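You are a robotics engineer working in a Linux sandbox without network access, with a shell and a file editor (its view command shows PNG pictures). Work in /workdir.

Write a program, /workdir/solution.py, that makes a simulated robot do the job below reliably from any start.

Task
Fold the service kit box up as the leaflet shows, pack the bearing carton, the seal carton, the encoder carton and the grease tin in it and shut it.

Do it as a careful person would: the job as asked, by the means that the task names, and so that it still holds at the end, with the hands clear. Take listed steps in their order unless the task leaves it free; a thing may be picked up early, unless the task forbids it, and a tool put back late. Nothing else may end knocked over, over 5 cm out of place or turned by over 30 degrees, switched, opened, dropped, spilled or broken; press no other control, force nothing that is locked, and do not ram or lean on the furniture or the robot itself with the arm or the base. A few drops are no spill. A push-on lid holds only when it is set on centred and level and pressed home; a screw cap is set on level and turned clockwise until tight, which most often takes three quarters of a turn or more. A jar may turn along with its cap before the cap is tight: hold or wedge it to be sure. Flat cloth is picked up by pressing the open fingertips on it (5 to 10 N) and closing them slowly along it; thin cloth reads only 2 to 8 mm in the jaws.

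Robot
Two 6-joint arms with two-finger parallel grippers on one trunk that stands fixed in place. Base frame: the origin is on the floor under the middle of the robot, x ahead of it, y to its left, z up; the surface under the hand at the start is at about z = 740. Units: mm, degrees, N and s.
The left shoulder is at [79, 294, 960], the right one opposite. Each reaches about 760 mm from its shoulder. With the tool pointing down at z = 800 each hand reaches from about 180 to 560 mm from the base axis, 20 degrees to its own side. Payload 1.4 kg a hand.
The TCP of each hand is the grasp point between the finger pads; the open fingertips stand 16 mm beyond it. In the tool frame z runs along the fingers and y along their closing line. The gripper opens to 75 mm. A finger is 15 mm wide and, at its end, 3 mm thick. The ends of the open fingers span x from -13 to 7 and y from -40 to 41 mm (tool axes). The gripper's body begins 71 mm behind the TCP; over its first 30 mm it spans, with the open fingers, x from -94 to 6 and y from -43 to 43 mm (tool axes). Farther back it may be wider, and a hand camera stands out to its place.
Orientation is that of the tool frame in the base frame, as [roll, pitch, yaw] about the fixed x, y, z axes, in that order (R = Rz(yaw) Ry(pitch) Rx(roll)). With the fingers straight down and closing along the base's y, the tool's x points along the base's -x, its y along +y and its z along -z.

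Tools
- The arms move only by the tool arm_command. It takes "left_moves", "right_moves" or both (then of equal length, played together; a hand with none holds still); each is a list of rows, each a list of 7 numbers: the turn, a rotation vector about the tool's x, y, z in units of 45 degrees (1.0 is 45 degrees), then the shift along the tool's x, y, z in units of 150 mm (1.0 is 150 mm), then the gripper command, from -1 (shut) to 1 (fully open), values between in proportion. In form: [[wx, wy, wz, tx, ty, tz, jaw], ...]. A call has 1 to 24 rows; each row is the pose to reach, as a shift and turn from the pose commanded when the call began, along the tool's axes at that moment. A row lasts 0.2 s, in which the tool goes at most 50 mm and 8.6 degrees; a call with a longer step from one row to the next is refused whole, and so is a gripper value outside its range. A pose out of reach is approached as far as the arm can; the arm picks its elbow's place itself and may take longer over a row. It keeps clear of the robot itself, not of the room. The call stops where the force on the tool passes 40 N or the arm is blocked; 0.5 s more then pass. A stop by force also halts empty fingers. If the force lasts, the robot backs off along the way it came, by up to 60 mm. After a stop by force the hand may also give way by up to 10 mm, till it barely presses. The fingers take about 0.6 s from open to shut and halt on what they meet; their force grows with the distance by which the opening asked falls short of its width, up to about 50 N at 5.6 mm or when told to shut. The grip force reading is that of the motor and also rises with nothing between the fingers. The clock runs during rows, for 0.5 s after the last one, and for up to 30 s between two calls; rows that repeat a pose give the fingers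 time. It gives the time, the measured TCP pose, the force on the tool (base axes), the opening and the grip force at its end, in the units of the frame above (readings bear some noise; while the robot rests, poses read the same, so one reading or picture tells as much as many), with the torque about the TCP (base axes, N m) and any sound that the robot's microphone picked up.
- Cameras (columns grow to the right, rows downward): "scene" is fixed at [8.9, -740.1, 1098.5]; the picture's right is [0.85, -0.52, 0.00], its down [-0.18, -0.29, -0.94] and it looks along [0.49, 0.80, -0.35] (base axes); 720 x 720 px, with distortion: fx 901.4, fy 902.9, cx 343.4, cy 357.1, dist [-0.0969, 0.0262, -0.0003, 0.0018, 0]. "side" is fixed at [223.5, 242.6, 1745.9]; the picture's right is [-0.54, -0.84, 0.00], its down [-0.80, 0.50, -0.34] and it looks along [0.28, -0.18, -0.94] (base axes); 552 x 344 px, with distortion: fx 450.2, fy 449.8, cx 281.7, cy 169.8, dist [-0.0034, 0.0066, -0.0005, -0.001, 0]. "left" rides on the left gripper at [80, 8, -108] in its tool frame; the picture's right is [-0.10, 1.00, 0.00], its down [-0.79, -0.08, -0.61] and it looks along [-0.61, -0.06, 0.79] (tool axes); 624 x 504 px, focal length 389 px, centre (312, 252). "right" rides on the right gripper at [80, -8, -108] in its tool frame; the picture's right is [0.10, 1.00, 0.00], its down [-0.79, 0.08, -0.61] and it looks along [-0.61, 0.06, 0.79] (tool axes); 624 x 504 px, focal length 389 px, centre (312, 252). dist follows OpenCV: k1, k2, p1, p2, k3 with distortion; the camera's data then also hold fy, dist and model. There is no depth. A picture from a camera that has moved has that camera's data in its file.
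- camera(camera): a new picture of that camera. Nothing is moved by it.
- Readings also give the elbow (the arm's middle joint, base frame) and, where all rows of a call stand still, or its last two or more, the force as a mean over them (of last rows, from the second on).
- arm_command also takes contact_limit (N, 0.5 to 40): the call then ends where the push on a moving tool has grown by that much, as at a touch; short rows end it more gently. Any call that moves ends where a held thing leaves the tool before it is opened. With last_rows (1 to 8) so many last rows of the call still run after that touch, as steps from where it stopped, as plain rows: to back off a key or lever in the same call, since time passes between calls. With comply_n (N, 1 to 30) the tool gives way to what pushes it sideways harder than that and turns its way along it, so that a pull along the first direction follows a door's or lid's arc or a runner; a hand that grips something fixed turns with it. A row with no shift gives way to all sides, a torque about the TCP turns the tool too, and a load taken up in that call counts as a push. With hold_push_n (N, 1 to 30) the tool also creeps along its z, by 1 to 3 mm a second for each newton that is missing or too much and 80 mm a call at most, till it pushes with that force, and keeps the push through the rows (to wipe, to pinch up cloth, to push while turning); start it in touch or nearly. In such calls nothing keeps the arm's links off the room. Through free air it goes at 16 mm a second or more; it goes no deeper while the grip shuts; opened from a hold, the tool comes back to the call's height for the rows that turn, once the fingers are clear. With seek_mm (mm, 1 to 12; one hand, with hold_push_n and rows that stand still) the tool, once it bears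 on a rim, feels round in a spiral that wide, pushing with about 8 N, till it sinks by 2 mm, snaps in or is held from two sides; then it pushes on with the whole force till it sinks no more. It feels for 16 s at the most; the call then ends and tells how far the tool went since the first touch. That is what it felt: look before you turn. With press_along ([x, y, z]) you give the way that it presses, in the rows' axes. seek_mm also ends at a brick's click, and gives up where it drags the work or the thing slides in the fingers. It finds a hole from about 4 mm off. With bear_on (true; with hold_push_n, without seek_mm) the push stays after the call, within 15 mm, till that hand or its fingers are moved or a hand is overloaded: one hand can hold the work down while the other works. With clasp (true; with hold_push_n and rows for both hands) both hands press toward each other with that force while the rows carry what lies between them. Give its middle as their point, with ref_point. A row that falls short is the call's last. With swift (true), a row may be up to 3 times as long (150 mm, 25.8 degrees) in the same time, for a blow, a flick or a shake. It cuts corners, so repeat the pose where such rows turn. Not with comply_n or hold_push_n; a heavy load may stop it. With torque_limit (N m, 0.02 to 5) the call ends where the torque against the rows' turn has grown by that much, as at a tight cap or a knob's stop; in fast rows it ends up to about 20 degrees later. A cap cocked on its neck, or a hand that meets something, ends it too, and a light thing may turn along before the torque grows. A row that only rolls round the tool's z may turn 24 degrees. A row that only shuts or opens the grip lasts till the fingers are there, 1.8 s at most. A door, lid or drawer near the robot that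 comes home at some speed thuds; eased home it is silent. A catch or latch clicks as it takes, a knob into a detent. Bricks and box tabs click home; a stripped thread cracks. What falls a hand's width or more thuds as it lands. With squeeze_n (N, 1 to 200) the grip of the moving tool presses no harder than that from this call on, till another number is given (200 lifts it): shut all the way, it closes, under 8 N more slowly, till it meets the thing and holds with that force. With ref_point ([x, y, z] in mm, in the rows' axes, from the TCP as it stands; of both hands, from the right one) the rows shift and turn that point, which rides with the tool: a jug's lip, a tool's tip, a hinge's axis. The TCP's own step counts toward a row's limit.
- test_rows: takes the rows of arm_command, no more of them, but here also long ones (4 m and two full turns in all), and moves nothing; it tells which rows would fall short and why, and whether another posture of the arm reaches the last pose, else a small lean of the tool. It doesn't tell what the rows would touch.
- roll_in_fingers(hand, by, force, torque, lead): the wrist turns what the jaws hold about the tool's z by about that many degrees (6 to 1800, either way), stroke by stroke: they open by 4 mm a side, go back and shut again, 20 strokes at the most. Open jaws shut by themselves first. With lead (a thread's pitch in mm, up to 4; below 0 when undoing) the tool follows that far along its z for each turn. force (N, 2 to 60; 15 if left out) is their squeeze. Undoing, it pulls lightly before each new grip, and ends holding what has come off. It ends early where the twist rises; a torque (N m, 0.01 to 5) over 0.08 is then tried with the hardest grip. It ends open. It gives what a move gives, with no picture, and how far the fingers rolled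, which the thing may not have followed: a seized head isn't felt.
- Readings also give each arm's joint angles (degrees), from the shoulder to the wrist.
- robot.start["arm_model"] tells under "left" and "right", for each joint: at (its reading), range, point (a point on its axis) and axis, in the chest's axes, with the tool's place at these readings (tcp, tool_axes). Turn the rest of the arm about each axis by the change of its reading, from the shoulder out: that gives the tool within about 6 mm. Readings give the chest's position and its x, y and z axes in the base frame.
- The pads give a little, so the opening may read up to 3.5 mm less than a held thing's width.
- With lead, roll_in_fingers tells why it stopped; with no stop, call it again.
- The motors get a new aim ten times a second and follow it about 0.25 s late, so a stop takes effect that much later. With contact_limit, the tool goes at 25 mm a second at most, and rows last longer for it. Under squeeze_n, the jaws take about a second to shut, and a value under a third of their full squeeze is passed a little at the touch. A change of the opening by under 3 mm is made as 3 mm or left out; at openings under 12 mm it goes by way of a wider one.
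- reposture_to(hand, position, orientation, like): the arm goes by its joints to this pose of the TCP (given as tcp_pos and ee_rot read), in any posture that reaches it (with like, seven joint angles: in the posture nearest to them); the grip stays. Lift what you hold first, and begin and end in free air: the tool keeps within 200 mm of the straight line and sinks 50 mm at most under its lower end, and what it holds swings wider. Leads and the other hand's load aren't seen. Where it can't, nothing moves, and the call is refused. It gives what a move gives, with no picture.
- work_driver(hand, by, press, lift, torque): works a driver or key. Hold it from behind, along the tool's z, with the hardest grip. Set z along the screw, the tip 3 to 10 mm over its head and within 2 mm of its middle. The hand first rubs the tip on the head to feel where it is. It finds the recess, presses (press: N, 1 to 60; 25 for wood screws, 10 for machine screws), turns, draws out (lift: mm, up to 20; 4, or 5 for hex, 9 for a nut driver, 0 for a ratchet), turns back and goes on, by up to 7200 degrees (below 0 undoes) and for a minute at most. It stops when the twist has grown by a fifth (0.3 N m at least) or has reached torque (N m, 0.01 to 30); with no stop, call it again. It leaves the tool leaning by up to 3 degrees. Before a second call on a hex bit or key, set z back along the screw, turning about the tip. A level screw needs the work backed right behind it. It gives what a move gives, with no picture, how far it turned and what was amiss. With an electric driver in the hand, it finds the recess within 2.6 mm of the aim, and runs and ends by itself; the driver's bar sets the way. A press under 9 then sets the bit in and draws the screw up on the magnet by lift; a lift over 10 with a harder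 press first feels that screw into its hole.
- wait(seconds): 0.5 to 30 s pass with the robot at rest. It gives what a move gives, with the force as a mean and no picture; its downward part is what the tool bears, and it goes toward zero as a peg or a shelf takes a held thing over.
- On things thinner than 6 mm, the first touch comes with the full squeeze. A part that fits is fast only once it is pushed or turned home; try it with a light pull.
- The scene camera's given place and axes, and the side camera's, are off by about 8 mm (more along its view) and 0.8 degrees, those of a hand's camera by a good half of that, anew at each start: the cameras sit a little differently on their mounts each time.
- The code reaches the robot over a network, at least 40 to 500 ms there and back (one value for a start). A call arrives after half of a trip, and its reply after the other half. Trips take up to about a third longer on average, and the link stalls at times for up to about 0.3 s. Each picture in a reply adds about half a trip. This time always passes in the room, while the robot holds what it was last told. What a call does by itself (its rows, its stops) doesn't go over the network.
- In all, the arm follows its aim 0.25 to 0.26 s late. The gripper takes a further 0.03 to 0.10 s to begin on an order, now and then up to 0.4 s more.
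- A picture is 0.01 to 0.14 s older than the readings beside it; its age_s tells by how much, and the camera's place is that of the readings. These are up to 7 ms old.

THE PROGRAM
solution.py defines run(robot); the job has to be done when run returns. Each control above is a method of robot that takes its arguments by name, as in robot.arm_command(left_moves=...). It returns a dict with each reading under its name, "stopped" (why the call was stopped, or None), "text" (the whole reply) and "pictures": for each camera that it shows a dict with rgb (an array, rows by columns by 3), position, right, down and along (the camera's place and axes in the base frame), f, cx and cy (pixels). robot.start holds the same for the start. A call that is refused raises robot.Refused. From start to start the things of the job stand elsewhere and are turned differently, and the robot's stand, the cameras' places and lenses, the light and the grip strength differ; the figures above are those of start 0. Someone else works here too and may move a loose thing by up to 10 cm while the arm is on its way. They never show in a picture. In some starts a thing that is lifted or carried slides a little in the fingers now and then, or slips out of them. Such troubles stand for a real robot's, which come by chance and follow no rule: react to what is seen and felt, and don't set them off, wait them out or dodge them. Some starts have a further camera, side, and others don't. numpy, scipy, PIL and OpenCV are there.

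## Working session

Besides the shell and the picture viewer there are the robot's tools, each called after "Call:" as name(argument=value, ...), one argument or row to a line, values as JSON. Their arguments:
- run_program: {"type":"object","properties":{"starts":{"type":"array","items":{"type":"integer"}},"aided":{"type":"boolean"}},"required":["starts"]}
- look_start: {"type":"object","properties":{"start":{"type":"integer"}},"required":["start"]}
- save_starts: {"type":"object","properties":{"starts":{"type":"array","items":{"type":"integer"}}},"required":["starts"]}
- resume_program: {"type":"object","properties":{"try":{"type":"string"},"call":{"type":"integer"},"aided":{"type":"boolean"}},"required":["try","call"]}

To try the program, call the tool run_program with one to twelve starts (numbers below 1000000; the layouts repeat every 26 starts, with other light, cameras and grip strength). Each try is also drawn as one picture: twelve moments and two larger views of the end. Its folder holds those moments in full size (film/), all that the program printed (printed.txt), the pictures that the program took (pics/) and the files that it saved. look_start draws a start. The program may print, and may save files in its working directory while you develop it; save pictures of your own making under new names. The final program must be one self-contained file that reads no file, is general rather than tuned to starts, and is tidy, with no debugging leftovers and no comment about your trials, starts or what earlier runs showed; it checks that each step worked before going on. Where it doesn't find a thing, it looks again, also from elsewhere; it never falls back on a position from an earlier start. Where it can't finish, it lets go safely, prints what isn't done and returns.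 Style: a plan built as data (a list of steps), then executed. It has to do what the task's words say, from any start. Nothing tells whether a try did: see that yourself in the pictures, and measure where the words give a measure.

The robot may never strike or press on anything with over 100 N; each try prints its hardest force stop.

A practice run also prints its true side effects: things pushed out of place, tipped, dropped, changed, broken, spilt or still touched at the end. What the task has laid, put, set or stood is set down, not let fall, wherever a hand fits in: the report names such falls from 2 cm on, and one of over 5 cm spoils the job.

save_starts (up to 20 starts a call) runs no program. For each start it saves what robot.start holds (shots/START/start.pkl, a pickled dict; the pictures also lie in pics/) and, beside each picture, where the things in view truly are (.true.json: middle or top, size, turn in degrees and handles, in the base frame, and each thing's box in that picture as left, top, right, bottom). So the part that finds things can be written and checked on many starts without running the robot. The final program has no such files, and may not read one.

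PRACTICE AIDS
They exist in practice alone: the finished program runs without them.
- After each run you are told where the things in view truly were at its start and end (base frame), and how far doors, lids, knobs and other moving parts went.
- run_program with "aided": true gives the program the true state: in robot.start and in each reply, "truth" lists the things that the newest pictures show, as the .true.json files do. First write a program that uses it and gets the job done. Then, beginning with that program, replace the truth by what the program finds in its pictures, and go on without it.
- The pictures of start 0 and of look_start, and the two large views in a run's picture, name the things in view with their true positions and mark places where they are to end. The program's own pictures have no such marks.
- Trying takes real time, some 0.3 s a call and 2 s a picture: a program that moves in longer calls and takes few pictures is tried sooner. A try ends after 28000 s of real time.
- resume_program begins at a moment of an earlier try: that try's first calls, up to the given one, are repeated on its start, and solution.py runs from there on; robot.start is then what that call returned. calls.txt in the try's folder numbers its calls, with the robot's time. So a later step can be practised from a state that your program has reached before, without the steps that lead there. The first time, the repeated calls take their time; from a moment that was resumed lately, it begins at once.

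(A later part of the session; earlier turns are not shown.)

```bash
cd /workdir; cat dev/p1_math.py dev/p1b_shape.py dev/p2_robot.py
```

```text
import math
import re
from dataclasses import dataclass, field, fields, replace
from itertools import product

import cv2
import numpy as np
from scipy.spatial.transform import Rotation

EX, EY, EZ = np.eye(3)
HANDS = ("left", "right")


# ---------------------------------------------------------------- geometry

def vec(*values):
    return np.array(values, float)


def unit(v):
    return np.asarray(v, float) / np.linalg.norm(v)


def sind(a):
    return np.sin(np.radians(a))


def cosd(a):
    return np.cos(np.radians(a))


def rot(axis, degrees):
    """Rotation matrix about a unit axis; an array of angles gives a stack."""
    x, y, z = axis
    k = np.array([[0, -z, y], [z, 0, -x], [-y, x, 0.0]])
    a = np.radians(degrees)[..., None, None]
    return np.eye(3) + np.sin(a) * k + (1 - np.cos(a)) * (k @ k)


def turn_of(matrix):
    return np.degrees(Rotation.from_matrix(matrix).as_rotvec())


def turned_by(turn):
    return Rotation.from_rotvec(np.radians(turn)).as_matrix()


def wrap(degrees):
    return (degrees + 180.0) % 360.0 - 180.0


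def heading(v):
    return math.degrees(math.atan2(v[1], v[0]))


def corners(*ranges):
    return np.array(list(product(*ranges)), float)


def apply(matrices, vectors):
    return np.einsum("...ij,...j->...i", matrices, vectors)


def tool_axes(facing, lean=0.0, roll=0.0):
    """Fingers down with the camera side toward the heading `facing`. The hand's body
    then leans toward the camera side by `lean`, and to the left of it by `roll`."""
    return rot(EZ, facing) @ rot(EX, -roll) @ rot(EY, lean) @ np.diag([1.0, -1.0, -1.0])


# -------------------------------------------------------------- kinematics

ARM_BASE = {"left": vec(60, 300, 960), "right": vec(60, -300, 960)}
SHOULDER_OFFSET, UPPER_ARM, WRIST_LINK = 20.0, 264.0, 74.0
FOREARM = vec(245, 0, 60)
WRIST_IN_TOOL = vec(-44, 0, -166.3)
TOOL_AT_REST = np.diag([-1.0, 1.0, -1.0])
JOINT_LOW = vec(-145, -88, 24, -88, -88, -118)
JOINT_HIGH = vec(145, 118, 175, 88, 88, 118)
JOINT_STIFFNESS = vec(80, 80, 80, 20, 10, 10)  # N m / rad


def chain(hand, q):
    """Places and axes of the six joints, and the pose of the TCP."""
    q = np.asarray(q, float)
    r1 = rot(EZ, q[..., 0])
    r2 = r1 @ rot(EY, q[..., 1])
    r3 = r2 @ rot(EY, q[..., 2] - 90)
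    r4 = r3 @ rot(EY, q[..., 3] - 90)
    r5 = r4 @ rot(EX, -q[..., 4])
    axes = r5 @ rot(EZ, -q[..., 5]) @ TOOL_AT_REST
    shoulder = ARM_BASE[hand] + SHOULDER_OFFSET * r1[..., 0]
    elbow = shoulder + UPPER_ARM * r2[..., 2]
    knuckle = elbow + r3 @ FOREARM
    wrist = knuckle - WRIST_LINK * r4[..., 2]
    places = np.stack([ARM_BASE[hand] + 0 * wrist, shoulder, elbow, knuckle, wrist, wrist], -2)
    pitch = r1[..., 1]
    spins = np.stack([r1[..., 2], pitch, pitch, pitch, -r4[..., 0], -r5[..., 2]], -2)
    return places, spins, wrist - axes @ WRIST_IN_TOOL, axes


def forward(hand, q):
    return chain(hand, q)[2:]


def inverse(hand, tcp, axes):
    """Joint angles for a pose. Beyond reach the elbow angle runs on below its range."""
    w = tcp + axes @ WRIST_IN_TOOL - ARM_BASE[hand]
    q1 = np.degrees(np.arctan2(w[..., 1], w[..., 0]))
    m = rot(EZ, -q1) @ axes @ TOOL_AT_REST
    q5 = np.degrees(np.arcsin(np.clip(m[..., 1, 2], -1, 1)))
    pitch = np.degrees(np.arctan2(m[..., 0, 2], m[..., 2, 2]))
    q6 = np.degrees(np.arctan2(-m[..., 1, 0], m[..., 1, 1]))
    out = np.hypot(w[..., 0], w[..., 1]) - SHOULDER_OFFSET + WRIST_LINK * sind(pitch)
    up = w[..., 2] + WRIST_LINK * cosd(pitch)
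    fore, span = np.linalg.norm(FOREARM), np.hypot(out, up)
    cos_bend = (span ** 2 - UPPER_ARM ** 2 - fore ** 2) / (2 * UPPER_ARM * fore)
    bend = np.degrees(np.arccos(np.clip(cos_bend, -1, 1)))
    q2 = np.degrees(np.arctan2(out, up) - np.arctan2(fore * sind(bend), UPPER_ARM + fore * cosd(bend)))
    q3 = bend + heading(FOREARM[::2])
    q4 = wrap(pitch + 180 - q2 - q3)
    return np.stack([q1, q2, q3 - np.maximum(span - UPPER_ARM - fore, 0) / 3, q4, q5, q6], -1)


def joint_room(q):
    """Degrees left to the nearest end of a joint's range."""
    return np.minimum(q - JOINT_LOW, JOINT_HIGH - q).min(-1)


def yielding(hand, q, point, force, moment):
    """How far the joints give under a load, and how far that takes the TCP."""
    places, spins, tcp, _ = chain(hand, q)
    turns = (apply(np.cross(spins, point[..., None, :] - places), force) / 1000 + apply(spins, moment)) / JOINT_STIFFNESS
    give = (np.cross(spins, tcp[..., None, :] - places) * turns[..., None]).sum(-2)
    return np.degrees(turns), np.linalg.norm(give, axis=-1)


# ------------------------------------------------------ the robot's shape
# The arm is a string of balls. Finger and hand balls are given as x, (y,) z, radius in the tool frame.

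TIP_BALLS = np.array([(1, 13, 2), (3, 3, 3), (-12, 4, 3), (2, -8, 4), (-22, -6, 4)], float)
FINGER_BALLS = np.array([(1, -19, 5), (-1, -31, 7), (-4, -46, 10), (-36, -18, 5), (-52, -30, 6),
                         (-70, -42, 7), (-87, -48, 8), (-22, -30, 7), (-30, -46, 10), (-55, -48, 9)], float)
HAND_BALLS = np.array([(x, y, -78, 14) for x in (-80, -56, -32, -8) for y in (-30, 0, 30)]
                      + [(-44, 0, z, 32) for z in (-112, -140, -168)]
                      + [(15, 0, -128, 10), (48, 0, -128, 10), (84, 0, -124, 22)], float)
JAW_BALLS = np.array([(x, s, z, r) for group in (TIP_BALLS, FINGER_BALLS) for x, z, r in group for s in (-1, 1)])
RADII = np.r_[JAW_BALLS[:, 3], HAND_BALLS[:, 3], [36] * 3, [30] * 2, [38], [31] * 6, [40] * 2, [35] * 6]
TIPS, FINGERS, HAND, UPPER = np.s_[:10], np.s_[10:30], np.s_[:51], np.s_[-8:]
BEYOND_TIPS, BEYOND_FINGERS, BELOW_ELBOW = np.s_[10:], np.s_[30:], np.s_[:54]
OUTERMOST = np.r_[2, 3, 14, 15, 22, 23, 30, 32, 33, 35, 36, 38, 39, 41:59]


def balls(hand, q, jaw):
    places, spins, tcp, axes = chain(hand, q)
    shoulder, elbow, knuckle, wrist = (places[..., k, :] for k in (1, 2, 3, 4))
    out = -spins[..., 4, :]
    crank = elbow + rot(EZ, q[..., 0]) @ rot(EY, q[..., 1] + q[..., 2] - 90) @ vec(60, 0, 60)
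    tool = np.broadcast_to(np.vstack([JAW_BALLS, HAND_BALLS])[:, :3], q.shape[:-1] + (48, 3)).copy()
    tool[..., :30, 1] *= np.asarray(jaw)[..., None] / 2 + JAW_BALLS[:, 3]
    arm = [wrist + d * out for d in (10, 42, 72)] + [wrist + 60 * out + s * (knuckle - wrist - 60 * out) for s in (0.35, 0.7)]
    arm += [knuckle + s * (crank - knuckle) for s in np.arange(7) / 7] + [crank]
    arm += [elbow + s * (shoulder - elbow) for s in np.arange(7) / 6]
    return np.concatenate([tool @ np.swapaxes(axes, -1, -2) + tcp[..., None, :], np.stack(arm, -2)], -2)


def ball_gaps(a, b, part_a=np.s_[:], part_b=np.s_[:]):
    """The narrowest gap between two strings of balls."""
    a, b = a[..., part_a, :].astype(np.float32), b[..., part_b, :].astype(np.float32)
    squares = (a * a).sum(-1)[..., None] + (b * b).sum(-1)[..., None, :] - 2 * a @ np.swapaxes(b, -1, -2)
    return (np.sqrt(np.maximum(squares, 0)) - (RADII[part_a, None] + RADII[part_b]).astype(np.float32)).min((-1, -2))


def trunk_gap(points):
    """The gap to the space that the robot keeps free round its stand."""
    front = np.where(np.arange(len(RADII)) < len(JAW_BALLS), 176, 160)[BELOW_ELBOW]
    ahead, above = points[..., BELOW_ELBOW, 0] - front, points[..., BELOW_ELBOW, 2] - 920
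    return (np.hypot(np.maximum(ahead, 0), np.maximum(above, 0)) - RADII[BELOW_ELBOW]).min(-1)


# ------------------------------------------------------------------ motion

OPEN, TIP = 75.0, 16.0
WORK_MIDDLE = vec(400, 0, 750)
MOST_GIVE = 102.0  # an arm that trails its command by much more counts as blocked


def true_pose(hand, q, error):
    """The TCP's pose, given the errors of the six readings and of the arm's mount."""
    tcp, axes = forward(hand, q + error[:6])
    tilt = turned_by(error[9:12])
    return (tcp - WORK_MIDDLE) @ tilt.T + WORK_MIDDLE + error[6:9], tilt @ axes


class Trouble(Exception):
    """A step did not go as planned."""


@dataclass
class Goal:
    """A point of the tool, where it is to be, and the force it is to exert there."""
    point: np.ndarray
    axes: np.ndarray
    jaw: float
    offset: np.ndarray = field(default_factory=lambda: vec(0, 0, TIP))
    force: np.ndarray = field(default_factory=lambda: np.zeros(3))
    moment: np.ndarray = field(default_factory=lambda: np.zeros(3))

    @property
    def tcp(self):
        return self.point - apply(self.axes, self.offset)

    @classmethod
    def stack(cls, goals):
        return cls(*(np.array([getattr(g, f.name) for g in goals], float) for f in fields(cls)))

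    def slack(self, **changes):
        return replace(self, force=0 * self.force, moment=0 * self.moment, **changes)

    def shifted(self, by, **changes):
        return replace(self, point=self.point + by, **changes)

    def toward(self, other, share):
        mix = lambda a, b: a + (b - a) * share
        offset = mix(self.offset, other.offset)
        axes = self.axes @ turned_by(turn_of(self.axes.T @ other.axes) * share)
        return Goal(mix(self.point, other.point), axes, mix(self.jaw, other.jaw), offset,
                    mix(self.force, other.force), mix(self.moment, other.moment))


class Arm:
    """One arm: what it was last told, what it reads, and how far the readings are off."""

    def __init__(self, name, reply):
        self.name = name
        self.error = np.zeros(12)
        self.read(reply)
        self.commanded = (self.read_tcp, self.read_axes)
        self.jaw = min(self.width, OPEN)
        self.settle()

    def read(self, reply):
        get = lambda key: np.array(reply[f"{self.name}_{key}"], float)
        self.read_tcp = get("tcp_pos")
        self.read_axes = Rotation.from_euler("xyz", get("ee_rot"), degrees=True).as_matrix()
        self.q = inverse(self.name, self.read_tcp, self.read_axes)
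        self.width, self.grip = float(get("grip_width")), float(get("finger_force"))
        self.load = get("ft_force")

    def pose(self):
        return true_pose(self.name, self.q, self.error)

    def at(self, offset=(0, 0, TIP)):
        tcp, axes = self.pose()
        return tcp + axes @ np.asarray(offset, float)

    def settle(self):
        """Take the commanded pose as the start of the next path."""
        tcp, axes = true_pose(self.name, inverse(self.name, *self.commanded), self.error)
        self.goal = Goal(tcp + TIP * axes[:, 2], axes, self.jaw)

    def demands(self, goal):
        """The joint readings at a goal, how much farther the joints are sent for its force, and the way that this asks of the TCP."""
        back = turned_by(-self.error[9:])
        tcp, point = ((p - WORK_MIDDLE - self.error[6:9]) @ back.T + WORK_MIDDLE for p in (goal.tcp, goal.point))
        q = inverse(self.name, tcp, back @ goal.axes)
        turns, give = yielding(self.name, q, point, goal.force, goal.moment)
        return q - self.error[:6], turns * (MOST_GIVE / np.maximum(give, MOST_GIVE))[..., None], give

    def joints_for(self, goal):
        return sum(self.demands(goal)[:2])


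class Body:
    """Both arms and the cameras."""

    def __init__(self, robot):
        self.robot = robot
        self.reply = robot.start
        self.arms = {h: Arm(h, robot.start) for h in HANDS}
        self.sounds = []

    def picture(self, camera):
        return self.robot.camera(camera=camera)["pictures"][camera]

    def paced(self, stops, step, turn):
        """Rows through the stops, given as (joint angles, jaw) per hand, none of them too long."""
        rows = {h: [(inverse(h, *self.arms[h].commanded), self.arms[h].jaw)] for h in stops}
        for k in range(max(map(len, stops.values()))):
            legs = {h: (rows[h][-1], s[min(k, len(s) - 1)]) for h, s in stops.items()}
            count = 1
            for h, ((a, _), (b, _)) in legs.items():
                tcp, axes = forward(h, np.clip(np.linspace(a, b, 21), JOINT_LOW, JOINT_HIGH))
                turns = turn_of(axes[:-1].transpose(0, 2, 1) @ axes[1:])
                count = max(count, math.ceil(20 * np.linalg.norm(np.diff(tcp, axis=0), axis=1).max() / step),
                            math.ceil(20 * np.linalg.norm(turns, axis=1).max() / turn))
            for h, ((a, jaw_a), (b, jaw_b)) in legs.items():
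                rows[h] += zip(np.linspace(a, b, count + 1)[1:], np.linspace(jaw_a, jaw_b, count + 1)[1:])
        return {h: r[1:] for h, r in rows.items()}

    def play(self, stops, step=45.0, turn=8.0, carrying=False, **options):
        """Run the hands through their stops together. True if they got to the end."""
        while all(stops.values()):
            rows, moves, last = self.paced(stops, step, turn), {}, {}
            for h, r in rows.items():
                tcp0, axes0 = self.arms[h].commanded
                moves[f"{h}_moves"] = []
                for q, jaw in r[:24]:
                    tcp, axes = forward(h, np.clip(q, JOINT_LOW, JOINT_HIGH))
                    row = [*turn_of(axes0.T @ axes) / 45, *axes0.T @ (tcp - tcp0) / 150,
                           np.clip(2 * jaw / OPEN - 1, -1, 1)]
                    moves[f"{h}_moves"].append([float(x) for x in row])
                    last[h] = (tcp, axes), jaw
            self.reply = reply = self.robot.arm_command(**moves, **options)
            self.sounds += re.findall(r"click|thud|crack", "".join(re.findall(r"heard:.*", reply["text"])))
            short = [h for h in rows if f"{h} hand out of reach" in reply["text"]]
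            for h, arm in self.arms.items():
                arm.read(reply)
                if h in rows:
                    arm.commanded, arm.jaw = last[h]
                    if reply["stopped"] or h in short:
                        arm.commanded = (arm.read_tcp, arm.read_axes)
            slipped = re.search(r"row (\d+).*held thing left", reply["stopped"] or "")
            if short or reply["stopped"] and (carrying or not slipped):
                for h in rows:
                    self.arms[h].settle()
                return False
            done = min(int(slipped[1]), len(r) - 1) if slipped else 24
            stops = {h: r[done:] for h, r in rows.items()}
        return True

    def follow(self, paths, step=30.0, turn=6.0, hold=0, **options):
        """Move the hands through their goals together, on straight lines."""
        stops = {h: [] for h in paths}
        for k in range(max(map(len, paths.values()))):
            legs = {h: (self.arms[h].goal, p[min(k, len(p) - 1)]) for h, p in paths.items()}
            count = 1
            for h, (a, b) in legs.items():
                (p0, r0), (p1, r1) = (forward(h, self.arms[h].joints_for(g)) for g in (a, b))
                count = max(count, math.ceil(np.linalg.norm(p1 - p0) / step),
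                            math.ceil(np.linalg.norm(turn_of(r0.T @ r1)) / turn))
            for h, (a, b) in legs.items():
                goals = [a.toward(b, (i + 1) / count) for i in range(count)]
                stops[h] += [(self.arms[h].joints_for(g), g.jaw) for g in goals]
                self.arms[h].goal = b
        return self.play({h: s + s[-1:] * hold for h, s in stops.items()}, 48.0, 8.4, **options)

    def move(self, hand, *goals, **options):
        return self.follow({hand: goals}, **options)
```

```bash
cd /workdir; cat dev/p3_box.py dev/p4_see.py
```

```text
# ---------------------------------------------------------- the box's shape
# Box frame: origin in the middle of the floor, u across, v toward the lid.

TABLE, CARD = 740.0, 3.0
HALF_U, HALF_V, WALL = 91.5, 81.6, 53.0
EAR_V, ROLL_V, LID_V, FLAP_V, WING_U = 78.2, 141.5, 134.6, 287.4, 87.0


@dataclass
class Panel:
    parent: str
    pivot: np.ndarray
    axis: np.ndarray
    outline: np.ndarray


def make_panels():
    def panel(parent, pivot, axis, outline):
        points = np.array([(*p, 0) for p in outline], float)
        if np.cross(points, np.roll(points, -1, 0))[:, 2].sum() < 0:
            points = points[::-1]
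        return Panel(parent, vec(*pivot, 0), np.asarray(axis, float), points)

    def both_halves(half):
        return half + [(-u, v) for u, v in reversed(half)]

    panels = {
        "floor": panel("", (0, 0), EX, both_halves([(HALF_U, -HALF_V), (HALF_U, HALF_V)])),
        "front": panel("floor", (0, -HALF_V), -EX, both_halves([(HALF_U, -HALF_V), (HALF_U, -LID_V)])),
        "top": panel("front", (0, -LID_V), -EX, both_halves([(89, -LID_V), (89, -ROLL_V)])),
        "inner": panel("top", (0, -ROLL_V), -EX, both_halves(
            [(89, -ROLL_V), (86.5, -192.2), (68, -192.2), (66, -195), (36, -195), (34, -192.2)])),
        "back": panel("floor", (0, HALF_V), EX, both_halves([(HALF_U, HALF_V), (HALF_U, LID_V)])),
        "lid": panel("back", (0, LID_V), EX, both_halves([(WING_U, LID_V), (WING_U, FLAP_V)])),
        "flap": panel("lid", (0, FLAP_V), EX, both_halves([(82, FLAP_V), (70, 331.8)])),
    }
    ear = [(94, EAR_V), (142.6, EAR_V), (142.6, 118.7), (132.6, 139), (94, 139)]
    wing = [(WING_U, 140.5), (102.5, 148), (119, 167.2), (130.8, 192), (130.8, 264.5), (WING_U, 282)]
    for s, mark in ((1, "+"), (-1, "-")):
        side = [(HALF_U, -EAR_V), (HALF_U + WALL, -EAR_V), (HALF_U + WALL, EAR_V), (HALF_U, EAR_V)]
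        panels["side" + mark] = panel("floor", (s * HALF_U, 0), -s * EY, [(s * u, v) for u, v in side])
        panels["wing" + mark] = panel("lid", (s * WING_U, 0), -s * EY, [(s * u, v) for u, v in wing])
        for t, end in ((-1, "front"), (1, "back")):
            panels[f"{end} ear{mark}"] = panel("side" + mark, (0, t * EAR_V), t * EX, [(s * u, t * v) for u, v in ear])
    return panels


PANELS = make_panels()


def edge_samples(spacing=5.0):
    """Points along the panels' edges: panel index, place, direction."""
    rows = []
    for k, p in enumerate(PANELS.values()):
        for a, b in zip(p.outline, np.roll(p.outline, -1, 0)):
            count = int(np.linalg.norm(b - a) / spacing)
            rows += [(k, a + (b - a) * (i + 0.5) / count, unit(b - a)) for i in range(count)]
    return [np.array(column) for column in zip(*rows)]


def blank_map():
    """The panel that each cell of the flat blank belongs to, four cells to the millimetre."""
    cells = np.full((2800, 2800), 255, np.uint8)
    for k, p in enumerate(PANELS.values()):
        cv2.fillPoly(cells, [(4 * p.outline[:, 1::-1] + 1400).round().astype(np.int32)], k)
    return cells


EDGE_PANEL, EDGE_PLACE, EDGE_ALONG = edge_samples()
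BLANK_MAP = blank_map()


@dataclass
class Box:
    """Where the box lies and how far each crease is folded."""
    centre: np.ndarray
    yaw: float
    angles: dict = field(default_factory=lambda: dict.fromkeys(PANELS, 0.0))

    @property
    def axes(self):
        return rot(EZ, self.yaw)

    def at(self, u, v, height=0.0):
        """A place given from the floor's upper face."""
        return vec(*self.centre, TABLE + CARD) + self.axes @ vec(u, v, height)

    def folded(self, angles):
        return replace(self, angles={**self.angles, **angles})

    def toward(self, other, share):
        return replace(self, centre=self.centre + (other.centre - self.centre) * share, yaw=self.yaw + (other.yaw - self.yaw) * share)

    def distance(self, other):
        """About how far its ends have to go."""
        return np.linalg.norm(other.centre - self.centre) + 3 * abs(wrap(other.yaw - self.yaw))

    def holds(self, point):
        return bool((np.abs((point - self.at(0, 0)) @ self.axes)[:2] < (HALF_U - 12, HALF_V - 12)).all())

    def outline(self):
        """Points along the edges of all panels."""
        return np.concatenate([EDGE_PLACE[EDGE_PANEL == k][::3] @ r.T + t for k, (r, t) in enumerate(list(self.frames().values())[1:])])

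    def frames(self):
        out = {"": (self.axes, vec(*self.centre, TABLE + CARD / 2))}
        for name, p in PANELS.items():
            (r, t), own = out[p.parent], rot(p.axis, self.angles[name])
            out[name] = r @ own, t + r @ (p.pivot - own @ p.pivot)
        return out

    def on(self, name, u, v, height=0.0):
        """Where a point of the flat blank has gone with its panel."""
        r, t = self.frames()[name]
        return r @ vec(u, v, height) + t

    def solids(self):
        """The corners of each panel, given from the box's foot."""
        frames = replace(self, centre=np.zeros(2), yaw=0.0).frames()
        return [(1, (np.vstack([p.outline - CARD / 2 * EZ, p.outline + CARD / 2 * EZ]) @ frames[n][0].T + frames[n][1] - TABLE * EZ))
                for n, p in PANELS.items()]

    def first_hit(self, origin, rays):
        """After how many of its lengths each ray meets the card."""
        nearest = np.full(rays.shape[:-1], np.inf)
        for k, (r, t) in enumerate(list(self.frames().values())[1:]):
            start, ahead = (origin - t) @ r, rays @ r
            for level in (-CARD / 2, CARD / 2):
                far = (level - start[2]) / (ahead[..., 2] + 1e-9)
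                cell = np.clip(4 * (start[:2] + far[..., None] * ahead[..., :2]) + 1400.5, 0, 2799).astype(int)
                nearest = np.where((BLANK_MAP[cell[..., 0], cell[..., 1]] == k) & (far > 0), np.minimum(nearest, far), nearest)
        return nearest


# ------------------------------------------------------------------ vision

@dataclass
class Camera:
    position: np.ndarray
    axes: np.ndarray  # columns: right, down, along
    focal: np.ndarray
    centre: np.ndarray
    distortion: np.ndarray

    @classmethod
    def of(cls, picture):
        u, _, v = np.linalg.svd(np.column_stack([picture[k] for k in ("right", "down", "along")]))
        return cls(np.array(picture["position"], float), u @ v, vec(picture["f"], picture.get("fy", picture["f"])),
                   vec(picture["cx"], picture["cy"]), np.array(picture.get("dist", np.zeros(5)), float))

    def moved(self, change):
        """Shifted and turned along its own axes."""
        return replace(self, position=self.position + self.axes @ change[:3], axes=self.axes @ turned_by(change[3:]))

    def depth(self, points):
        return (points - self.position) @ self.axes[:, 2]

    def project(self, points):
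        p = (points - self.position) @ self.axes
        return np.where(p[..., 2:] > 20, p[..., :2] / np.maximum(p[..., 2:], 20) * self.focal + self.centre, -1000)

    def rays(self, pixels):
        return np.concatenate([(pixels - self.centre) / self.focal, np.ones_like(pixels[..., :1])], -1) @ self.axes.T

    def shadow(self, points):
        """Where points stand in front of the table top."""
        drop = np.maximum(self.position[2] - points[:, 2:], 20)
        return (self.position + (points - self.position) * (self.position[2] - TABLE) / drop)[:, :2]


TINTS = {"card": (0.43, 0.12), "table": (-0.35, 0.04), "grey": (0.04, 0.02), "bearing carton": (-0.85, -0.2),
         "seal carton": (0.9, -0.8), "encoder carton": (-0.15, 0.95), "grease tin": (0.95, 0.65)}


def tints(rgb):
    """Red against blue, and green against both: neither depends on the brightness."""
    r, g, b = np.log(rgb + 8).transpose(2, 0, 1)
    return np.dstack([r - b, 2 * g - r - b])


def colour_cast(tint):
    """The camera's cast, and the share of the given tints that bears it out."""
    casts = np.arange(-0.33, 0.33, 0.01)[:, None]
    card, table, grey = (np.abs(tint[:, 0] - TINTS[kind][0] - casts) < 0.04 for kind in ("card", "table", "grey"))
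    k = (card.mean(1) ** 0.25 + table.mean(1) ** 0.25 + 0.5 * grey.mean(1) ** 0.25).argmax()
    offsets = np.vstack([tint[card[k]] - TINTS["card"], tint[table[k]] - TINTS["table"], np.zeros(2)])
    return np.median(offsets, 0), min(card[k].mean(), table[k].mean())


class View:
    """A picture freed of distortion. Its warmth is 1 on card, -1 on the table and 0 on grey."""

    def __init__(self, name, picture, casts):
        self.name, self.given = name, Camera.of(picture)
        rgb, c = np.ascontiguousarray(picture["rgb"]), self.given
        if c.distortion.any():
            rgb = cv2.undistort(rgb, np.array([[c.focal[0], 0, c.centre[0]], [0, c.focal[1], c.centre[1]], [0, 0, 1]]), c.distortion)
        rgb = cv2.GaussianBlur(rgb.astype(np.float32), (0, 0), 0.7)
        tint = tints(rgb)
        self.size, self.camera = vec(rgb.shape[1], rgb.shape[0]), c
        middle = c.project(corners(range(340, 600, 4), range(-420, 421, 4), [TABLE]))
        probes = tint[::3, ::3].reshape(-1, 2) if name in HANDS else tint[tuple(middle[self.shows(middle)].T[::-1].astype(int))]
        casts[name] = max(casts.get(name, (0, -1)), colour_cast(probes), key=lambda cast: cast[1])
        tint = tint - casts[name][0]
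        nearest = np.argmin([np.square(tint - t).sum(2) for t in TINTS.values()], 0)
        self.kinds = {kind: nearest == k for k, kind in enumerate(TINTS)}
        self.light = np.log(rgb.mean(2) + 8)
        self.warmth = (tint[..., 0] - TINTS["grey"][0]) / (TINTS["card"][0] - TINTS["grey"][0])

    def evidence(self, kind):
        """1 where a kind of thing is seen, -1 where it is seen not to be, and 0 where it may be hidden."""
        return self.kinds[kind] * 1.0 - (self.kinds["table"] if kind == "card" else ~self.kinds["grey"] & ~self.kinds[kind])

    def sample(self, image, pixels):
        flat, image = pixels.reshape(1, -1, 2).astype(np.float32), image.astype(np.float32)
        parts = [cv2.remap(image, flat[:, k:k + 30000], None, cv2.INTER_LINEAR)[0] for k in range(0, flat.shape[1], 30000)]
        return np.concatenate([np.zeros(0, np.float32)] + parts).reshape(pixels.shape[:-1])

    def shows(self, pixels, margin=3):
        return ((pixels > margin) & (pixels < self.size - 1 - margin)).all(-1)

    def from_above(self, image, xs, ys):
        """An image laid on the table top."""
        return self.sample(image, self.camera.project(np.stack(np.meshgrid(xs, ys, TABLE, indexing="ij"), -1)[:, :, 0]))


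def locate(sights, solids, centre, yaws, span, cell):
    """The place and yaw at which a shape covers the most evidence, and the share of it that the best sight bears out.
    A sight is a view and its evidence. A solid is a weight and the corners of a convex part, given from the shape's foot."""
    shadows = [[[view.camera.shadow(corners @ rot(EZ, yaw).T + vec(*centre, TABLE)) - centre for _, corners in solids]
                for yaw in yaws] for view, _ in sights]
    totals, shares, slack = 0, 0, int(span / cell)
    for (view, evidence), outlines in zip(sights, shadows):
        half = int(min(max(np.abs(o).max() for parts in outlines for o in parts), 500) / cell) + 1
        steps = cell * np.arange(-half - slack, half + slack + 1)
        ground, scores = view.from_above(evidence, centre[0] + steps, centre[1] + steps), []
        for parts in outlines:
            shape = np.zeros((2 * half + 1,) * 2, np.float32)
            for (weight, _), outline in zip(solids, parts):
                corners = (8 * (outline[:, ::-1] / cell + half)).round().astype(np.int32)
                cv2.fillConvexPoly(shape, cv2.convexHull(corners), weight, shift=3)
            scores.append(cv2.matchTemplate(ground, shape, cv2.TM_CCORR) / np.abs(shape).sum())
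        totals, shares = totals + np.array(scores), np.maximum(shares, scores)
    off = np.hypot(*np.mgrid[-slack:slack + 1, -slack:slack + 1]) * cell
    k, i, j = np.unravel_index((totals - 2e-5 * off).argmax(), totals.shape)
    return centre + cell * (vec(i, j) - slack), yaws[k], shares[k, i, j]


def placed(box, panels, places):
    frames = box.frames()
    r, t = (np.array([frames[n][k] for n in PANELS]) for k in (0, 1))
    return apply(r[panels], places) + t[panels]


def edge_lines(view, box, chosen=np.s_[:]):
    """Points on the corners of the panels' edges that lie in a picture: panel, place on the blank,
    pixel, the normal there that points away from the panel, and how many pixels a millimetre of the edge takes."""
    panels, along = np.tile(EDGE_PANEL[chosen], 2), np.tile(EDGE_ALONG[chosen], (2, 1))
    lift = np.repeat([EZ, -EZ], len(panels) // 2, axis=0) * CARD / 2
    places = np.tile(EDGE_PLACE[chosen], (2, 1)) + lift
    pixel, ahead, inner = (view.camera.project(placed(box, panels, p))
                           for p in (places, places + along, places - 0.3 * lift - 0.5 * np.cross(along, EZ)))
    scale = np.maximum(np.linalg.norm(ahead - pixel, axis=1), 1e-6)
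    normal = (ahead - pixel)[:, ::-1] * (1, -1) / scale[:, None]
    normal *= np.sign(((pixel - inner) * normal).sum(1))[:, None]
    keep = view.shows(pixel)
    return panels[keep], places[keep], pixel[keep], normal[keep], scale[keep]


def outline(view, box, chosen=np.s_[:]):
    """Those of the edge points beyond which no more of the box is seen."""
    panels, places, pixel, normal, _ = edge_lines(view, box, chosen)
    beyond = view.camera.rays(pixel + vec(1.2, 3, 5)[:, None, None] * normal)
    keep = np.isinf(box.first_hit(view.camera.position, beyond)).all(0)
    return panels[keep], places[keep], pixel[keep], normal[keep]


def match_outline(view, box, reach, chosen):
    """Pair points of the model's outline with the nearest step from card to table colour."""
    panels, places, pixel, normal = outline(view, box, chosen)
    steps = np.arange(-reach - 3, reach + 3.1, 0.5)
    lines = pixel[:, None] + steps[:, None] * normal[:, None]
    warmth = view.sample(view.warmth, lines)
    inside, outside = warmth[:, :-12], warmth[:, 12:]
    drop = (warmth[:, 4:-8] - warmth[:, 8:-4]) * (inside > 0.4) * (outside < -0.5) * view.shows(lines[:, 6:-6])
    best = (drop * (1 - 0.5 * np.abs(steps[6:-6]) / reach)).argmax(1)
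    rows = np.arange(len(best))
    keep = drop[rows, best] > 0.45
    near = np.clip(best[:, None] + np.arange(-3, 4), 0, drop.shape[1] - 1)
    weight = np.maximum(drop[rows[:, None], near], 1e-6) ** 2
    found = pixel + normal * ((steps[6:-6][near] * weight).sum(1) / weight.sum(1))[:, None]
    return panels[keep], places[keep], found[keep], normal[keep]


def agreement(view, box):
    """How many points of the model's outline have card inside and table outside, and how many have the same on both sides."""
    _, _, pixel, normal = outline(view, box)
    inside, outside = (view.sample(view.evidence("card"), pixel + d * normal) for d in (-3.5, 3.5))
    return int((inside - outside > 1.5).sum()), int((inside * outside > 0.5).sum())


def likeness(view, boxes, chosen):
    """How well each of several boxes, which differ in the chosen edges, explains a picture:
    its outline is to hold card and no table, and where it shows an edge the picture is to have one."""
    camera, lines = view.camera, [edge_lines(view, box, chosen) for box in boxes]
    pixels = np.concatenate([pixel for _, _, pixel, _, _ in lines])
    if len(pixels) < 20:
        return np.zeros(len(boxes))
    low, high, card = pixels.min(0) - 3, pixels.max(0) + 3, view.evidence("card")
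    grid = low + (high - low) * (np.arange(3000)[:, None] * (0.7548777, 0.5698403) % 1)
    rays, worth, scores = camera.rays(grid), view.sample(card, grid) * np.prod(high - low) / len(grid) / 60, []
    for box, (panels, places, pixel, normal, scale) in zip(boxes, lines):
        across = pixel[:, None] + np.arange(-4, 4.1)[:, None] * normal[:, None]
        patch = across + np.linspace(-2.5, 2.5, 6)[:, None, None, None] * (normal[:, ::-1] * (1, -1) * scale[:, None])[:, None]
        light, warmth = (view.sample(image, patch).mean(0) for image in (view.light, view.warmth))
        contrast = (np.abs(light[:, 4:8] - light[:, 1:5]) + 0.15 * np.abs(warmth[:, 4:8] - warmth[:, 1:5])).max(1)
        shown = box.first_hit(camera.position, placed(box, panels, places) - camera.position) > 0.99
        shown &= np.abs(view.sample(card, across[:, ::8])).min(1) > 0.5
        edges = np.clip(contrast / 0.07 - 1, -1, 1.5) * shown * np.minimum(scale, 3) / 3
        scores.append(edges.sum() + worth[np.isfinite(box.first_hit(camera.position, rays))].sum())
    return np.array(scores)


def fingertips(view, expected):
    """The tips of the open fingers, where they stand out against card or table."""
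    found = []
    for x, y in expected.astype(int):
        window = np.s_[y - 36:y + 70, x - 40:x + 40]
        finger = (np.abs(view.warmth[window]) < 0.55).astype(np.uint8)
        finger = cv2.morphologyEx(finger, cv2.MORPH_OPEN, np.ones((5, 5)))
        labels = cv2.connectedComponents(finger)[1]
        finger = labels == np.bincount(labels[-1], weights=finger[-1]).argmax()
        widths = finger.sum(1)
        top = (widths > 0).argmax()
        if 3 < top < 68 and 10 <= widths[top + 8] <= 21 and 22 <= widths[top + 24] <= 38:
            found.append(vec(x - 40 + np.nonzero(finger[top:top + 4])[1].mean(), y - 36 + top))
    return np.array(found) if len(found) == 2 else None
```

```bash
cd /workdir; cat dev/p5_belief.py dev/p5b_find.py dev/p6_plan.py
```

```text
# ------------------------------------------------------------------ belief
# One Kalman filter holds the errors of the arms and cameras, the box's place and its folds.

BLOCK = {"left": np.s_[0:18], "right": np.s_[18:36], "scene": np.s_[36:42], "side": np.s_[42:48],
         "blur": np.s_[48:54], "place": np.s_[54:57], "folds": np.s_[57:57 + len(PANELS)]}
FOLD = {name: 57 + k for k, name in enumerate(PANELS)}
ARM_DOUBT = vec(1, 1.5, 1.5, 2.5, 2.5, 2, 6, 6, 5, 0.7, 0.9, 0.4, 3.5, 3.5, 4.5, 0.4, 0.4, 0.4)
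CAMERA_DOUBT = vec(6, 6, 9, 0.6, 0.6, 0.6)
PICTURE_DOUBT = vec(0.3, 0.3, 0.3, 0.1, 0.1, 0.1)
DRIFT = vec(0.05, 0.08, 0.08, 0.15, 0.15, 0.1)  # what the error model leaves out, for 30 degrees that a joint has gone
FINGER_APEX = np.array([[4.1, -39.5, TIP], [4.1, 39.5, TIP]])


def carried_by():
    """For each pair of panels, whether the first turns with the second's crease."""
    names = list(PANELS)
    table = np.zeros((len(names), len(names)))
    for k, name in enumerate(names):
        while name != "floor":
            table[k, names.index(name)] = 1
            name = PANELS[name].parent
    return table


CARRIED_BY = carried_by()


def family(*names):
    """Panels and all that hang on them."""
    return [n for n, row in zip(PANELS, CARRIED_BY) if row[np.isin(list(PANELS), names)].any()]


def edges_of(names):
    return np.isin(list(PANELS), names)[EDGE_PANEL]


class Belief:
    def __init__(self, body):
        self.body, self.casts, self.mounts, self.seen_at = body, {}, {}, {}
        self.x = np.zeros(BLOCK["folds"].stop)
        self.cov = np.diag(np.r_[ARM_DOUBT, ARM_DOUBT, CAMERA_DOUBT, CAMERA_DOUBT, PICTURE_DOUBT,
                                 30, 30, 10, np.full(len(PANELS), 0.2)] ** 2)
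        for h, arm in body.arms.items():
            c = Camera.of(body.robot.start["pictures"][h])
            self.mounts[h] = arm.read_axes.T @ (c.position - arm.read_tcp), arm.read_axes.T @ c.axes
            self.seen_at[h] = arm.q

    @property
    def box(self):
        return self.box_of(self.x)

    @staticmethod
    def box_of(x):
        return Box(x[54:56].copy(), x[56], dict(zip(PANELS, x[BLOCK["folds"]])))

    def assume(self, index, value, doubt):
        self.x[index] = value
        self.cov[index, :] = self.cov[:, index] = 0
        index = np.arange(len(self.x))[index]
        self.cov[index, index] = np.square(doubt)

    def expect_place(self, box, doubt):
        self.assume(BLOCK["place"], (*box.centre, box.yaw), (doubt, doubt, doubt / 3))

    def loosen(self, index, doubt):
        index = np.arange(len(self.x))[index]
        self.cov[index, index] += np.square(doubt)

    def view(self, name, picture=None):
        view = View(name, picture or self.body.picture(name), self.casts)
        if name in HANDS:
            place, axes = self.mounts[name]
            tool = view.given.axes @ axes.T
            view.q = inverse(name, view.given.position - tool @ place, tool)
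            way = np.sqrt(np.abs(view.q - self.seen_at[name]) / 30)
            self.loosen(BLOCK[name], np.r_[way * DRIFT, np.zeros(12)])
            self.seen_at[name] = view.q
            if self.body.arms[name].width > OPEN - 1:
                self.learn_mount(view)
        view.camera = self.camera(view, self.x)
        return view

    def camera(self, view, x):
        error, camera = x[BLOCK[view.name]], view.given
        if view.name in HANDS:
            (tcp, tool), (place, axes) = true_pose(view.name, view.q, error), self.mounts[view.name]
            camera = replace(camera, position=tcp + tool @ place, axes=tool @ axes)
        return camera.moved(error[-6:])

    def learn_mount(self, view):
        """Place a hand's camera by where it sees the open fingertips."""
        place, axes = self.mounts[view.name]
        camera = replace(view.given, position=place, axes=axes)
        found = fingertips(view, camera.project(FINGER_APEX))
        if found is None:
            return
        mount = np.arange(len(self.x))[BLOCK[view.name]][-6:]
        tips = lambda change: camera.moved(change).project(FINGER_APEX).ravel()
        slope = np.zeros((4, len(self.x)))
        slope[:, mount] = np.transpose([tips(self.x[mount] + e) - tips(self.x[mount]) for e in np.eye(6)])
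        gain = self.cov @ slope.T @ np.linalg.inv(slope @ self.cov @ slope.T + 1.5 ** 2 * np.eye(4))
        self.x = self.x + gain @ (found.ravel() - tips(self.x[mount]))
        self.cov = self.cov - gain @ slope @ self.cov

    def slopes(self, view, x, panels, places, normals):
        """Pixels of points on the box, and how they move along their normals with the state."""
        box, steady = self.box_of(x), self.camera(view, x)
        camera, points = steady.moved(x[BLOCK["blur"]]), placed(box, panels, places)
        pixels = camera.project(points)
        local = np.column_stack([normals * camera.focal, -(normals * (pixels - camera.centre)).sum(1)])
        pull = local @ camera.axes.T / np.maximum(camera.depth(points), 10)[:, None]
        about = lambda centre: np.radians(np.cross(points - centre, pull))
        by_camera = -np.hstack([pull, about(camera.position)])
        slope = np.zeros((len(points), len(x)))
        for k in range(len(x))[BLOCK[view.name]]:
            other = self.camera(view, x + 0.01 * (np.arange(len(x)) == k))
            slope[:, k] = by_camera @ np.r_[other.position - steady.position, turn_of(other.axes @ steady.axes.T)] / 0.01
        slope[:, BLOCK["blur"]] = np.hstack([by_camera[:, :3] @ camera.axes, by_camera[:, 3:] @ camera.axes])
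        slope[:, BLOCK["place"]] = np.column_stack([pull[:, :2], about(box.at(0, 0))[:, 2]])
        for k, (name, (r, t)) in enumerate(list(box.frames().items())[1:]):
            slope[:, FOLD[name]] = about(r @ PANELS[name].pivot + t) @ r @ PANELS[name].axis * CARRIED_BY[panels, k]
        return pixels, slope

    def fit(self, view, reaches=(24, 16, 10, 6, 4, 3), without=(), seeming=None):
        """Draw the model onto a picture's edges, beginning where the box seems to lie if that is given."""
        self.assume(BLOCK["blur"], 0, PICTURE_DOUBT)
        prior, x = np.linalg.inv(self.cov), self.x.copy()
        information, chosen = prior, ~edges_of(without)
        for reach in (8,) * bool(seeming) + reaches:
            view.camera = self.camera(view, x).moved(x[BLOCK["blur"]])
            panels, places, found, normals = outline(view, seeming) if seeming else match_outline(view, self.box_of(x), reach, chosen)
            if len(found) < 8:
                break
            for _ in range(2):
                pixels, slope = self.slopes(view, x, panels, places, normals)
                miss, scale = ((pixels - found) * normals).sum(1), max(0.7, reach / 4)
                weight = 1 / (scale ** 2 + (0 * miss if seeming else miss ** 2)) / 4
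                information = prior + slope.T @ (slope * weight[:, None])
                x = x - np.linalg.solve(information, slope.T @ (weight * miss) + prior @ (x - self.x))
            seeming = None
        self.x, self.cov = x, np.linalg.inv(information)
        view.camera = self.camera(view, x).moved(x[BLOCK["blur"]])

    def seeming_place(self, views, span, turn):
        """Where in the neighbourhood of its last place the box's shape fits the card in the pictures best."""
        box, sights = self.box, [(view, view.evidence("card")) for view in views]
        for span, turn, cell, step in ((span, turn, 5, 4), (15, 4, 2, 1)):
            centre, yaw, _ = locate(sights, box.solids(), box.centre, box.yaw + np.arange(-turn, turn + 1, step), span, cell)
            box = replace(box, centre=centre, yaw=yaw)
        return box

    def refresh(self, views):
        for view in views:
            view.camera = self.camera(view, self.x)
        for hand, arm in self.body.arms.items():
            arm.error = self.x[BLOCK[hand]][:12].copy()

    def misfit(self, views):
        """The share of the model's outline that the pictures speak against."""
        right, wrong = np.sum([agreement(view, self.box) for view in views], 0)
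        return wrong / (right + wrong + 15)

    def search(self, views, places, span, turn):
        """Find the box anew around one of several places. Returns the misfit."""
        x, cov, results = self.x, self.cov, []
        for place in places:
            self.x, self.cov = x.copy(), cov.copy()
            self.expect_place(place, 25)
            self.refresh(views)
            self.expect_place(self.seeming_place(views, span, turn), 25)
            for view in views:
                self.refresh([view])
                self.fit(view, (16, 10, 6, 4, 3), seeming=self.seeming_place([view], 110, 8))
            self.refresh(views)
            results.append((self.misfit(views), self.x, self.cov))
        misfit, self.x, self.cov = min(results, key=lambda result: result[0])
        self.refresh(views)
        return misfit

    def scan(self, views, folds):
        """Try each crease's angles through its range, and take those that explain the pictures best."""
        trials = list(product(*(np.arange(low, high + 1.0, 2.5 * len(folds)) for low, high in folds.values())))
        boxes = [self.box.folded(dict(zip(folds, trial))) for trial in trials]
        best = trials[np.argmax(sum(likeness(view, boxes, edges_of(family(*folds))) for view in views))]
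        self.assume([FOLD[name] for name in folds], best, 2.0 * len(folds))

    def follow(self, views, folds, moved):
        """Bring the belief up to date with new pictures. Returns the misfit."""
        self.loosen(BLOCK["place"], (moved, moved, moved / 3))
        self.loosen(BLOCK["folds"], 0.5 * (self.x[BLOCK["folds"]] > 5))
        if folds:
            for view in views:
                self.fit(view, without=family(*folds))
            self.refresh(views)
            self.scan(views, folds)
        for view in views:
            self.fit(view, (8, 5, 3) if folds else (24, 16, 10, 6, 4, 3))
        self.refresh(views)
        return self.misfit(views)


# ------------------------------------------------- the rest of the table top

SIZES = {"encoder carton": vec(62, 46, 19), "grease tin": vec(46, 46, 18), "seal carton": vec(50, 46, 16), "bearing carton": vec(44, 44, 17)}
LEAFLET_WIDTH, LEAFLET_LENGTH, LEAFLET_LEAN = 420.0, 297.0, 30.0


def table_edge(views):
    """The x at which the table begins."""
    xs, ys = np.arange(120.0, 480, 2), np.arange(-480.0, 481, 8)
    table, grey = (sum(view.from_above(view.kinds[kind], xs, ys).sum(1) for view in views) for kind in ("table", "grey"))
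    return xs[np.cumsum(table / (table + grey + 1) - 0.35).argmin()]


def find_leaflet(views, edge):
    """The leaflet's foot is where white begins beyond the table's colour."""
    across = (-LEAFLET_WIDTH / 2, LEAFLET_WIDTH / 2)
    solids = [(1, corners([0], across, (0, 60)) @ rot(EY, LEAFLET_LEAN).T), (-1, corners((-30, 0), across, [0]))]
    sights = []
    for view in views:
        white = view.kinds["grey"] & (view.light > np.median(view.light[view.kinds["table"]]) + 0.35)
        sights.append((view, white * 1.0 - view.kinds["table"]))
    centre, yaw, _ = locate(sights, solids, vec(edge + 330, 0), np.arange(-36.0, 37, 3), 260, 5)
    axes = rot(EZ, yaw) @ rot(EY, LEAFLET_LEAN)
    return Block(vec(*centre, TABLE) + axes @ vec(60, 0, LEAFLET_LENGTH / 2), axes, vec(64, LEAFLET_WIDTH / 2 + 6, LEAFLET_LENGTH / 2))


def find_thing(views, name, near, span, level):
    """A carton or the tin that lies on a level, by its colour and shape. None if it is not seen."""
    half, round_ = SIZES[name] / 2, "tin" in name
    rim = [(cosd(a), sind(a), z) for a in range(0, 360, 15) for z in (1.5, 2)]
    solid = (rim if round_ else corners((-1, 1), (-1, 1), (0, 2))) * half + (level - TABLE) * EZ
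    around = lambda yaw, turn, step: yaw + np.arange(-turn, turn + 1.0, step) if not round_ else [0.0]
    sights = [(view, view.kinds[name]) for view in views]
    centre, _, _ = locate(sights, [(-0.3, solid * (2, 2, 1)), (1, solid)], near[:2], around(0, 90, 30), span, 4)
    best, found = 0.0, None
    for view in views:
        evidence = view.evidence(name)
        if view.from_above(evidence > 0, *(c + np.arange(-50.0, 51, 4) for c in centre)).sum() > 25:
            place, yaw, _ = locate([(view, evidence)], [(1, solid)], centre, around(0, 90, 6), 36, 2)
            place, yaw, share = locate([(view, evidence)], [(1, solid)], place, around(yaw, 6, 1.5), 5, 0.7)
            sharpness = view.camera.focal[0] / np.linalg.norm(view.camera.position - vec(*place, TABLE))
            if share > 0.25 and share ** 2 * sharpness > best:
                best, found = share ** 2 * sharpness, Block(vec(*place, level + half[2]), rot(EZ, yaw), half)
    return found


# ---------------------------------------------------------------- planning

@dataclass
class Block:
    """Something in the room that the arms keep clear of."""
    centre: np.ndarray
    axes: np.ndarray
    half: np.ndarray

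    def gaps(self, points):
        beyond = np.maximum(np.abs((points - self.centre) @ self.axes) - self.half, 0)
        return np.sqrt((beyond * beyond).sum(-1))


def panel_blocks(box, without=()):
    blocks = []
    for name, (r, t) in list(box.frames().items())[1:]:
        low, high = PANELS[name].outline.min(0), PANELS[name].outline.max(0)
        if name not in without:
            blocks.append(Block(r @ (low + high) / 2 + t, r, (high - low + CARD * EZ) / 2))
    return blocks


@dataclass
class Way:
    """One way for a hand to do its part: the poses it passes, and how unwelcome the way is."""
    hand: str
    goals: list
    cost: float = 0.0
    detail: object = None
    balls: np.ndarray = None


def unease(gap, scale=8.0):
    """Small where there is room to spare, and prohibitive where there is none."""
    return np.exp(-np.maximum(gap, 0) / scale) * 3 + (gap < 0) * (10 - gap)


PROHIBITIVE = 10.0
REST = {"left": vec(5, 8, 88, 80, 0, 0), "right": vec(-5, 8, 88, 80, 0, 0)}


def other(hand):
    return HANDS[1 - HANDS.index(hand)]


def self_unease(told):
    return unease(trunk_gap(told) - 6) + unease(ball_gaps(told, told, HAND, UPPER) - 10)


def room_unease(points, blocks, part=BEYOND_TIPS):
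    points, radii = points[..., part, :], RADII[part]
    gaps = points[..., 2] - TABLE
    for block in blocks:
        gaps = np.minimum(gaps, block.gaps(points))
    return unease((gaps - radii).min(-1) - 2, 5.0)


def off_table(points, edge):
    """Whether a fingertip that is to bear on the table is beyond its edge."""
    return ((points[..., TIPS, 2] < TABLE + 8) & (points[..., TIPS, 0] < edge + 4)).any((-1, -2))


def strain(arm, goals):
    """How near the joints come to their ends, and the arm to being blocked, over a row of goals."""
    slack, turns, give = arm.demands(goals)
    room = np.minimum(joint_room(slack + turns), joint_room(slack)).min(-1)
    return unease(room - 3, 6.0) + unease(1.22 * MOST_GIVE - give.max(-1), 20.0), slack + turns


def stacked(ways):
    return Goal.stack([Goal.stack(w.goals) for w in ways])


def rank(body, ways, blocks, edge, most=300):
    """The ways that are in reach and clear of everything, the best first."""
    ranked = []
    for hand in HANDS:
        own = [w for w in ways if w.hand == hand]
        if not own:
            continue
        goals = stacked(own)
        cost, told = strain(body.arms[hand], goals)
        cost += [w.cost for w in own]
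        keep = np.array([k for k in np.argsort(cost)[:2 * most] if cost[k] < PROHIBITIVE], int)
        if len(keep):
            points = [balls(hand, q[keep], goals.jaw[keep]) for q in (told, inverse(hand, goals.tcp, goals.axes))]
            cost = cost[keep] + self_unease(points[0]).max(1) + room_unease(points[1], blocks).max(1)
            cost += PROHIBITIVE * off_table(points[1], edge)
            ranked += [replace(own[k], cost=c, balls=np.concatenate([p, q]))
                       for k, c, p, q in zip(keep, cost, *points) if c < PROHIBITIVE]
    return sorted(ranked, key=lambda w: w.cost)[:most]


def strain_elsewhere(arm, ways, box, places):
    """The least strain on an arm if the box, and its ways with it, lay at each of the places (x, y, yaw)."""
    own = [w for w in ways if w.hand == arm.name]
    own = own[::len(own) // 60 | 1]
    goals, costs = stacked(own), []
    for part in np.array_split(places, len(places) // 60 + 1):
        turn = rot(EZ, part[:, 2] - box.yaw)[:, None, None]
        point = apply(turn, goals.point - vec(*box.centre, 0)) + (part * (1, 1, 0))[:, None, None]
        moved = Goal(point, turn @ goals.axes, goals.jaw, goals.offset, apply(turn, goals.force), apply(turn, goals.moment))
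        costs.append((strain(arm, moved)[0] + [w.cost for w in own]).min(1))
    return np.concatenate(costs)


def best_pair(workers, helpers, extra):
    """The two ways, one for each hand, that go together best."""
    best, lowest = None, np.inf
    for worker in workers:
        costs = np.array([worker.cost + w.cost + extra(worker, w) if w.hand != worker.hand else np.inf for w in helpers])
        able = np.nonzero(costs < min(lowest, PROHIBITIVE))[0]
        if len(able):
            theirs = np.array([helpers[k].balls for k in able])
            gaps = np.min([ball_gaps(own, theirs, OUTERMOST, OUTERMOST) for own in worker.balls], (0, 2))
            costs = costs[able] + unease(gaps - 10, 12.0)
            if costs.min() < min(lowest, PROHIBITIVE):
                helper, lowest = helpers[able[costs.argmin()]], costs.min()
                best = replace(worker, cost=lowest - helper.cost), helper
    if best is None:
        raise Trouble("the two hands do not both get there")
    return best


def route(body, hand, end, jaw, blocks):
    """Joint angles to pass on a clear way to `end`, or None."""
    arm, idle = body.arms[hand], body.arms[other(hand)]
    start, chance = inverse(hand, *arm.commanded), np.random.default_rng(0)
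    still = balls(idle.name, np.array([idle.q, inverse(idle.name, *idle.commanded)]), vec(idle.jaw, idle.jaw))

    def trouble(q):
        told, true = balls(hand, q, jaw), balls(hand, q + arm.error[:6], jaw) + arm.error[6:9]
        crowding = unease(ball_gaps(told[..., None, :, :], still, OUTERMOST, OUTERMOST).min(-1) - 12)
        return self_unease(told) + crowding + room_unease(true, blocks, np.s_[:])

    def excess(q):
        """Only near its ends may the way be as tight as they are."""
        allowed = 1.5
        for tight, pose in zip(trouble(np.array([start, end])), (start, end)):
            near = np.linalg.norm(forward(hand, q)[0] - forward(hand, pose)[0], axis=-1) < 25
            allowed = np.maximum(allowed, (tight + 0.5) * near)
        return trouble(q) - allowed

    raised = lambda q, by: q + by * vec(0, -1, 0.1, 0.9, 0, 0)
    tries = [[(start, end)], [(raised(start, a), raised(end, b)) for a, b in product((6, 12, 20, 30), repeat=2)]]
    for spread in (8, 12, 25, 40):
        tries.append([tuple(raised(q, 14) + chance.normal(0, spread, 6) * (0.7, 0.5, 0.6, 0.8, 0.7, 1) for q in (start, end))
                      for _ in range(30)])
    for vias in tries:
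        corners = np.clip([(start, *via, end) for via in vias], JOINT_LOW + 1, JOINT_HIGH - 1)
        worst = excess(np.linspace(corners[:, :-1], corners[:, 1:], 12, axis=2)).max((1, 2))
        length = np.abs(np.diff(corners, axis=1)).max(2).sum(1)
        for k in np.argsort(worst + length / 60):
            if worst[k] <= 0 and excess(np.linspace(corners[k, :-1], corners[k, 1:], 60, axis=1)).max() <= 0.3:
                return [q for q, before in zip(corners[k, 1:], corners[k]) if np.abs(q - before).max() > 0.1] or [end]
    return None
```

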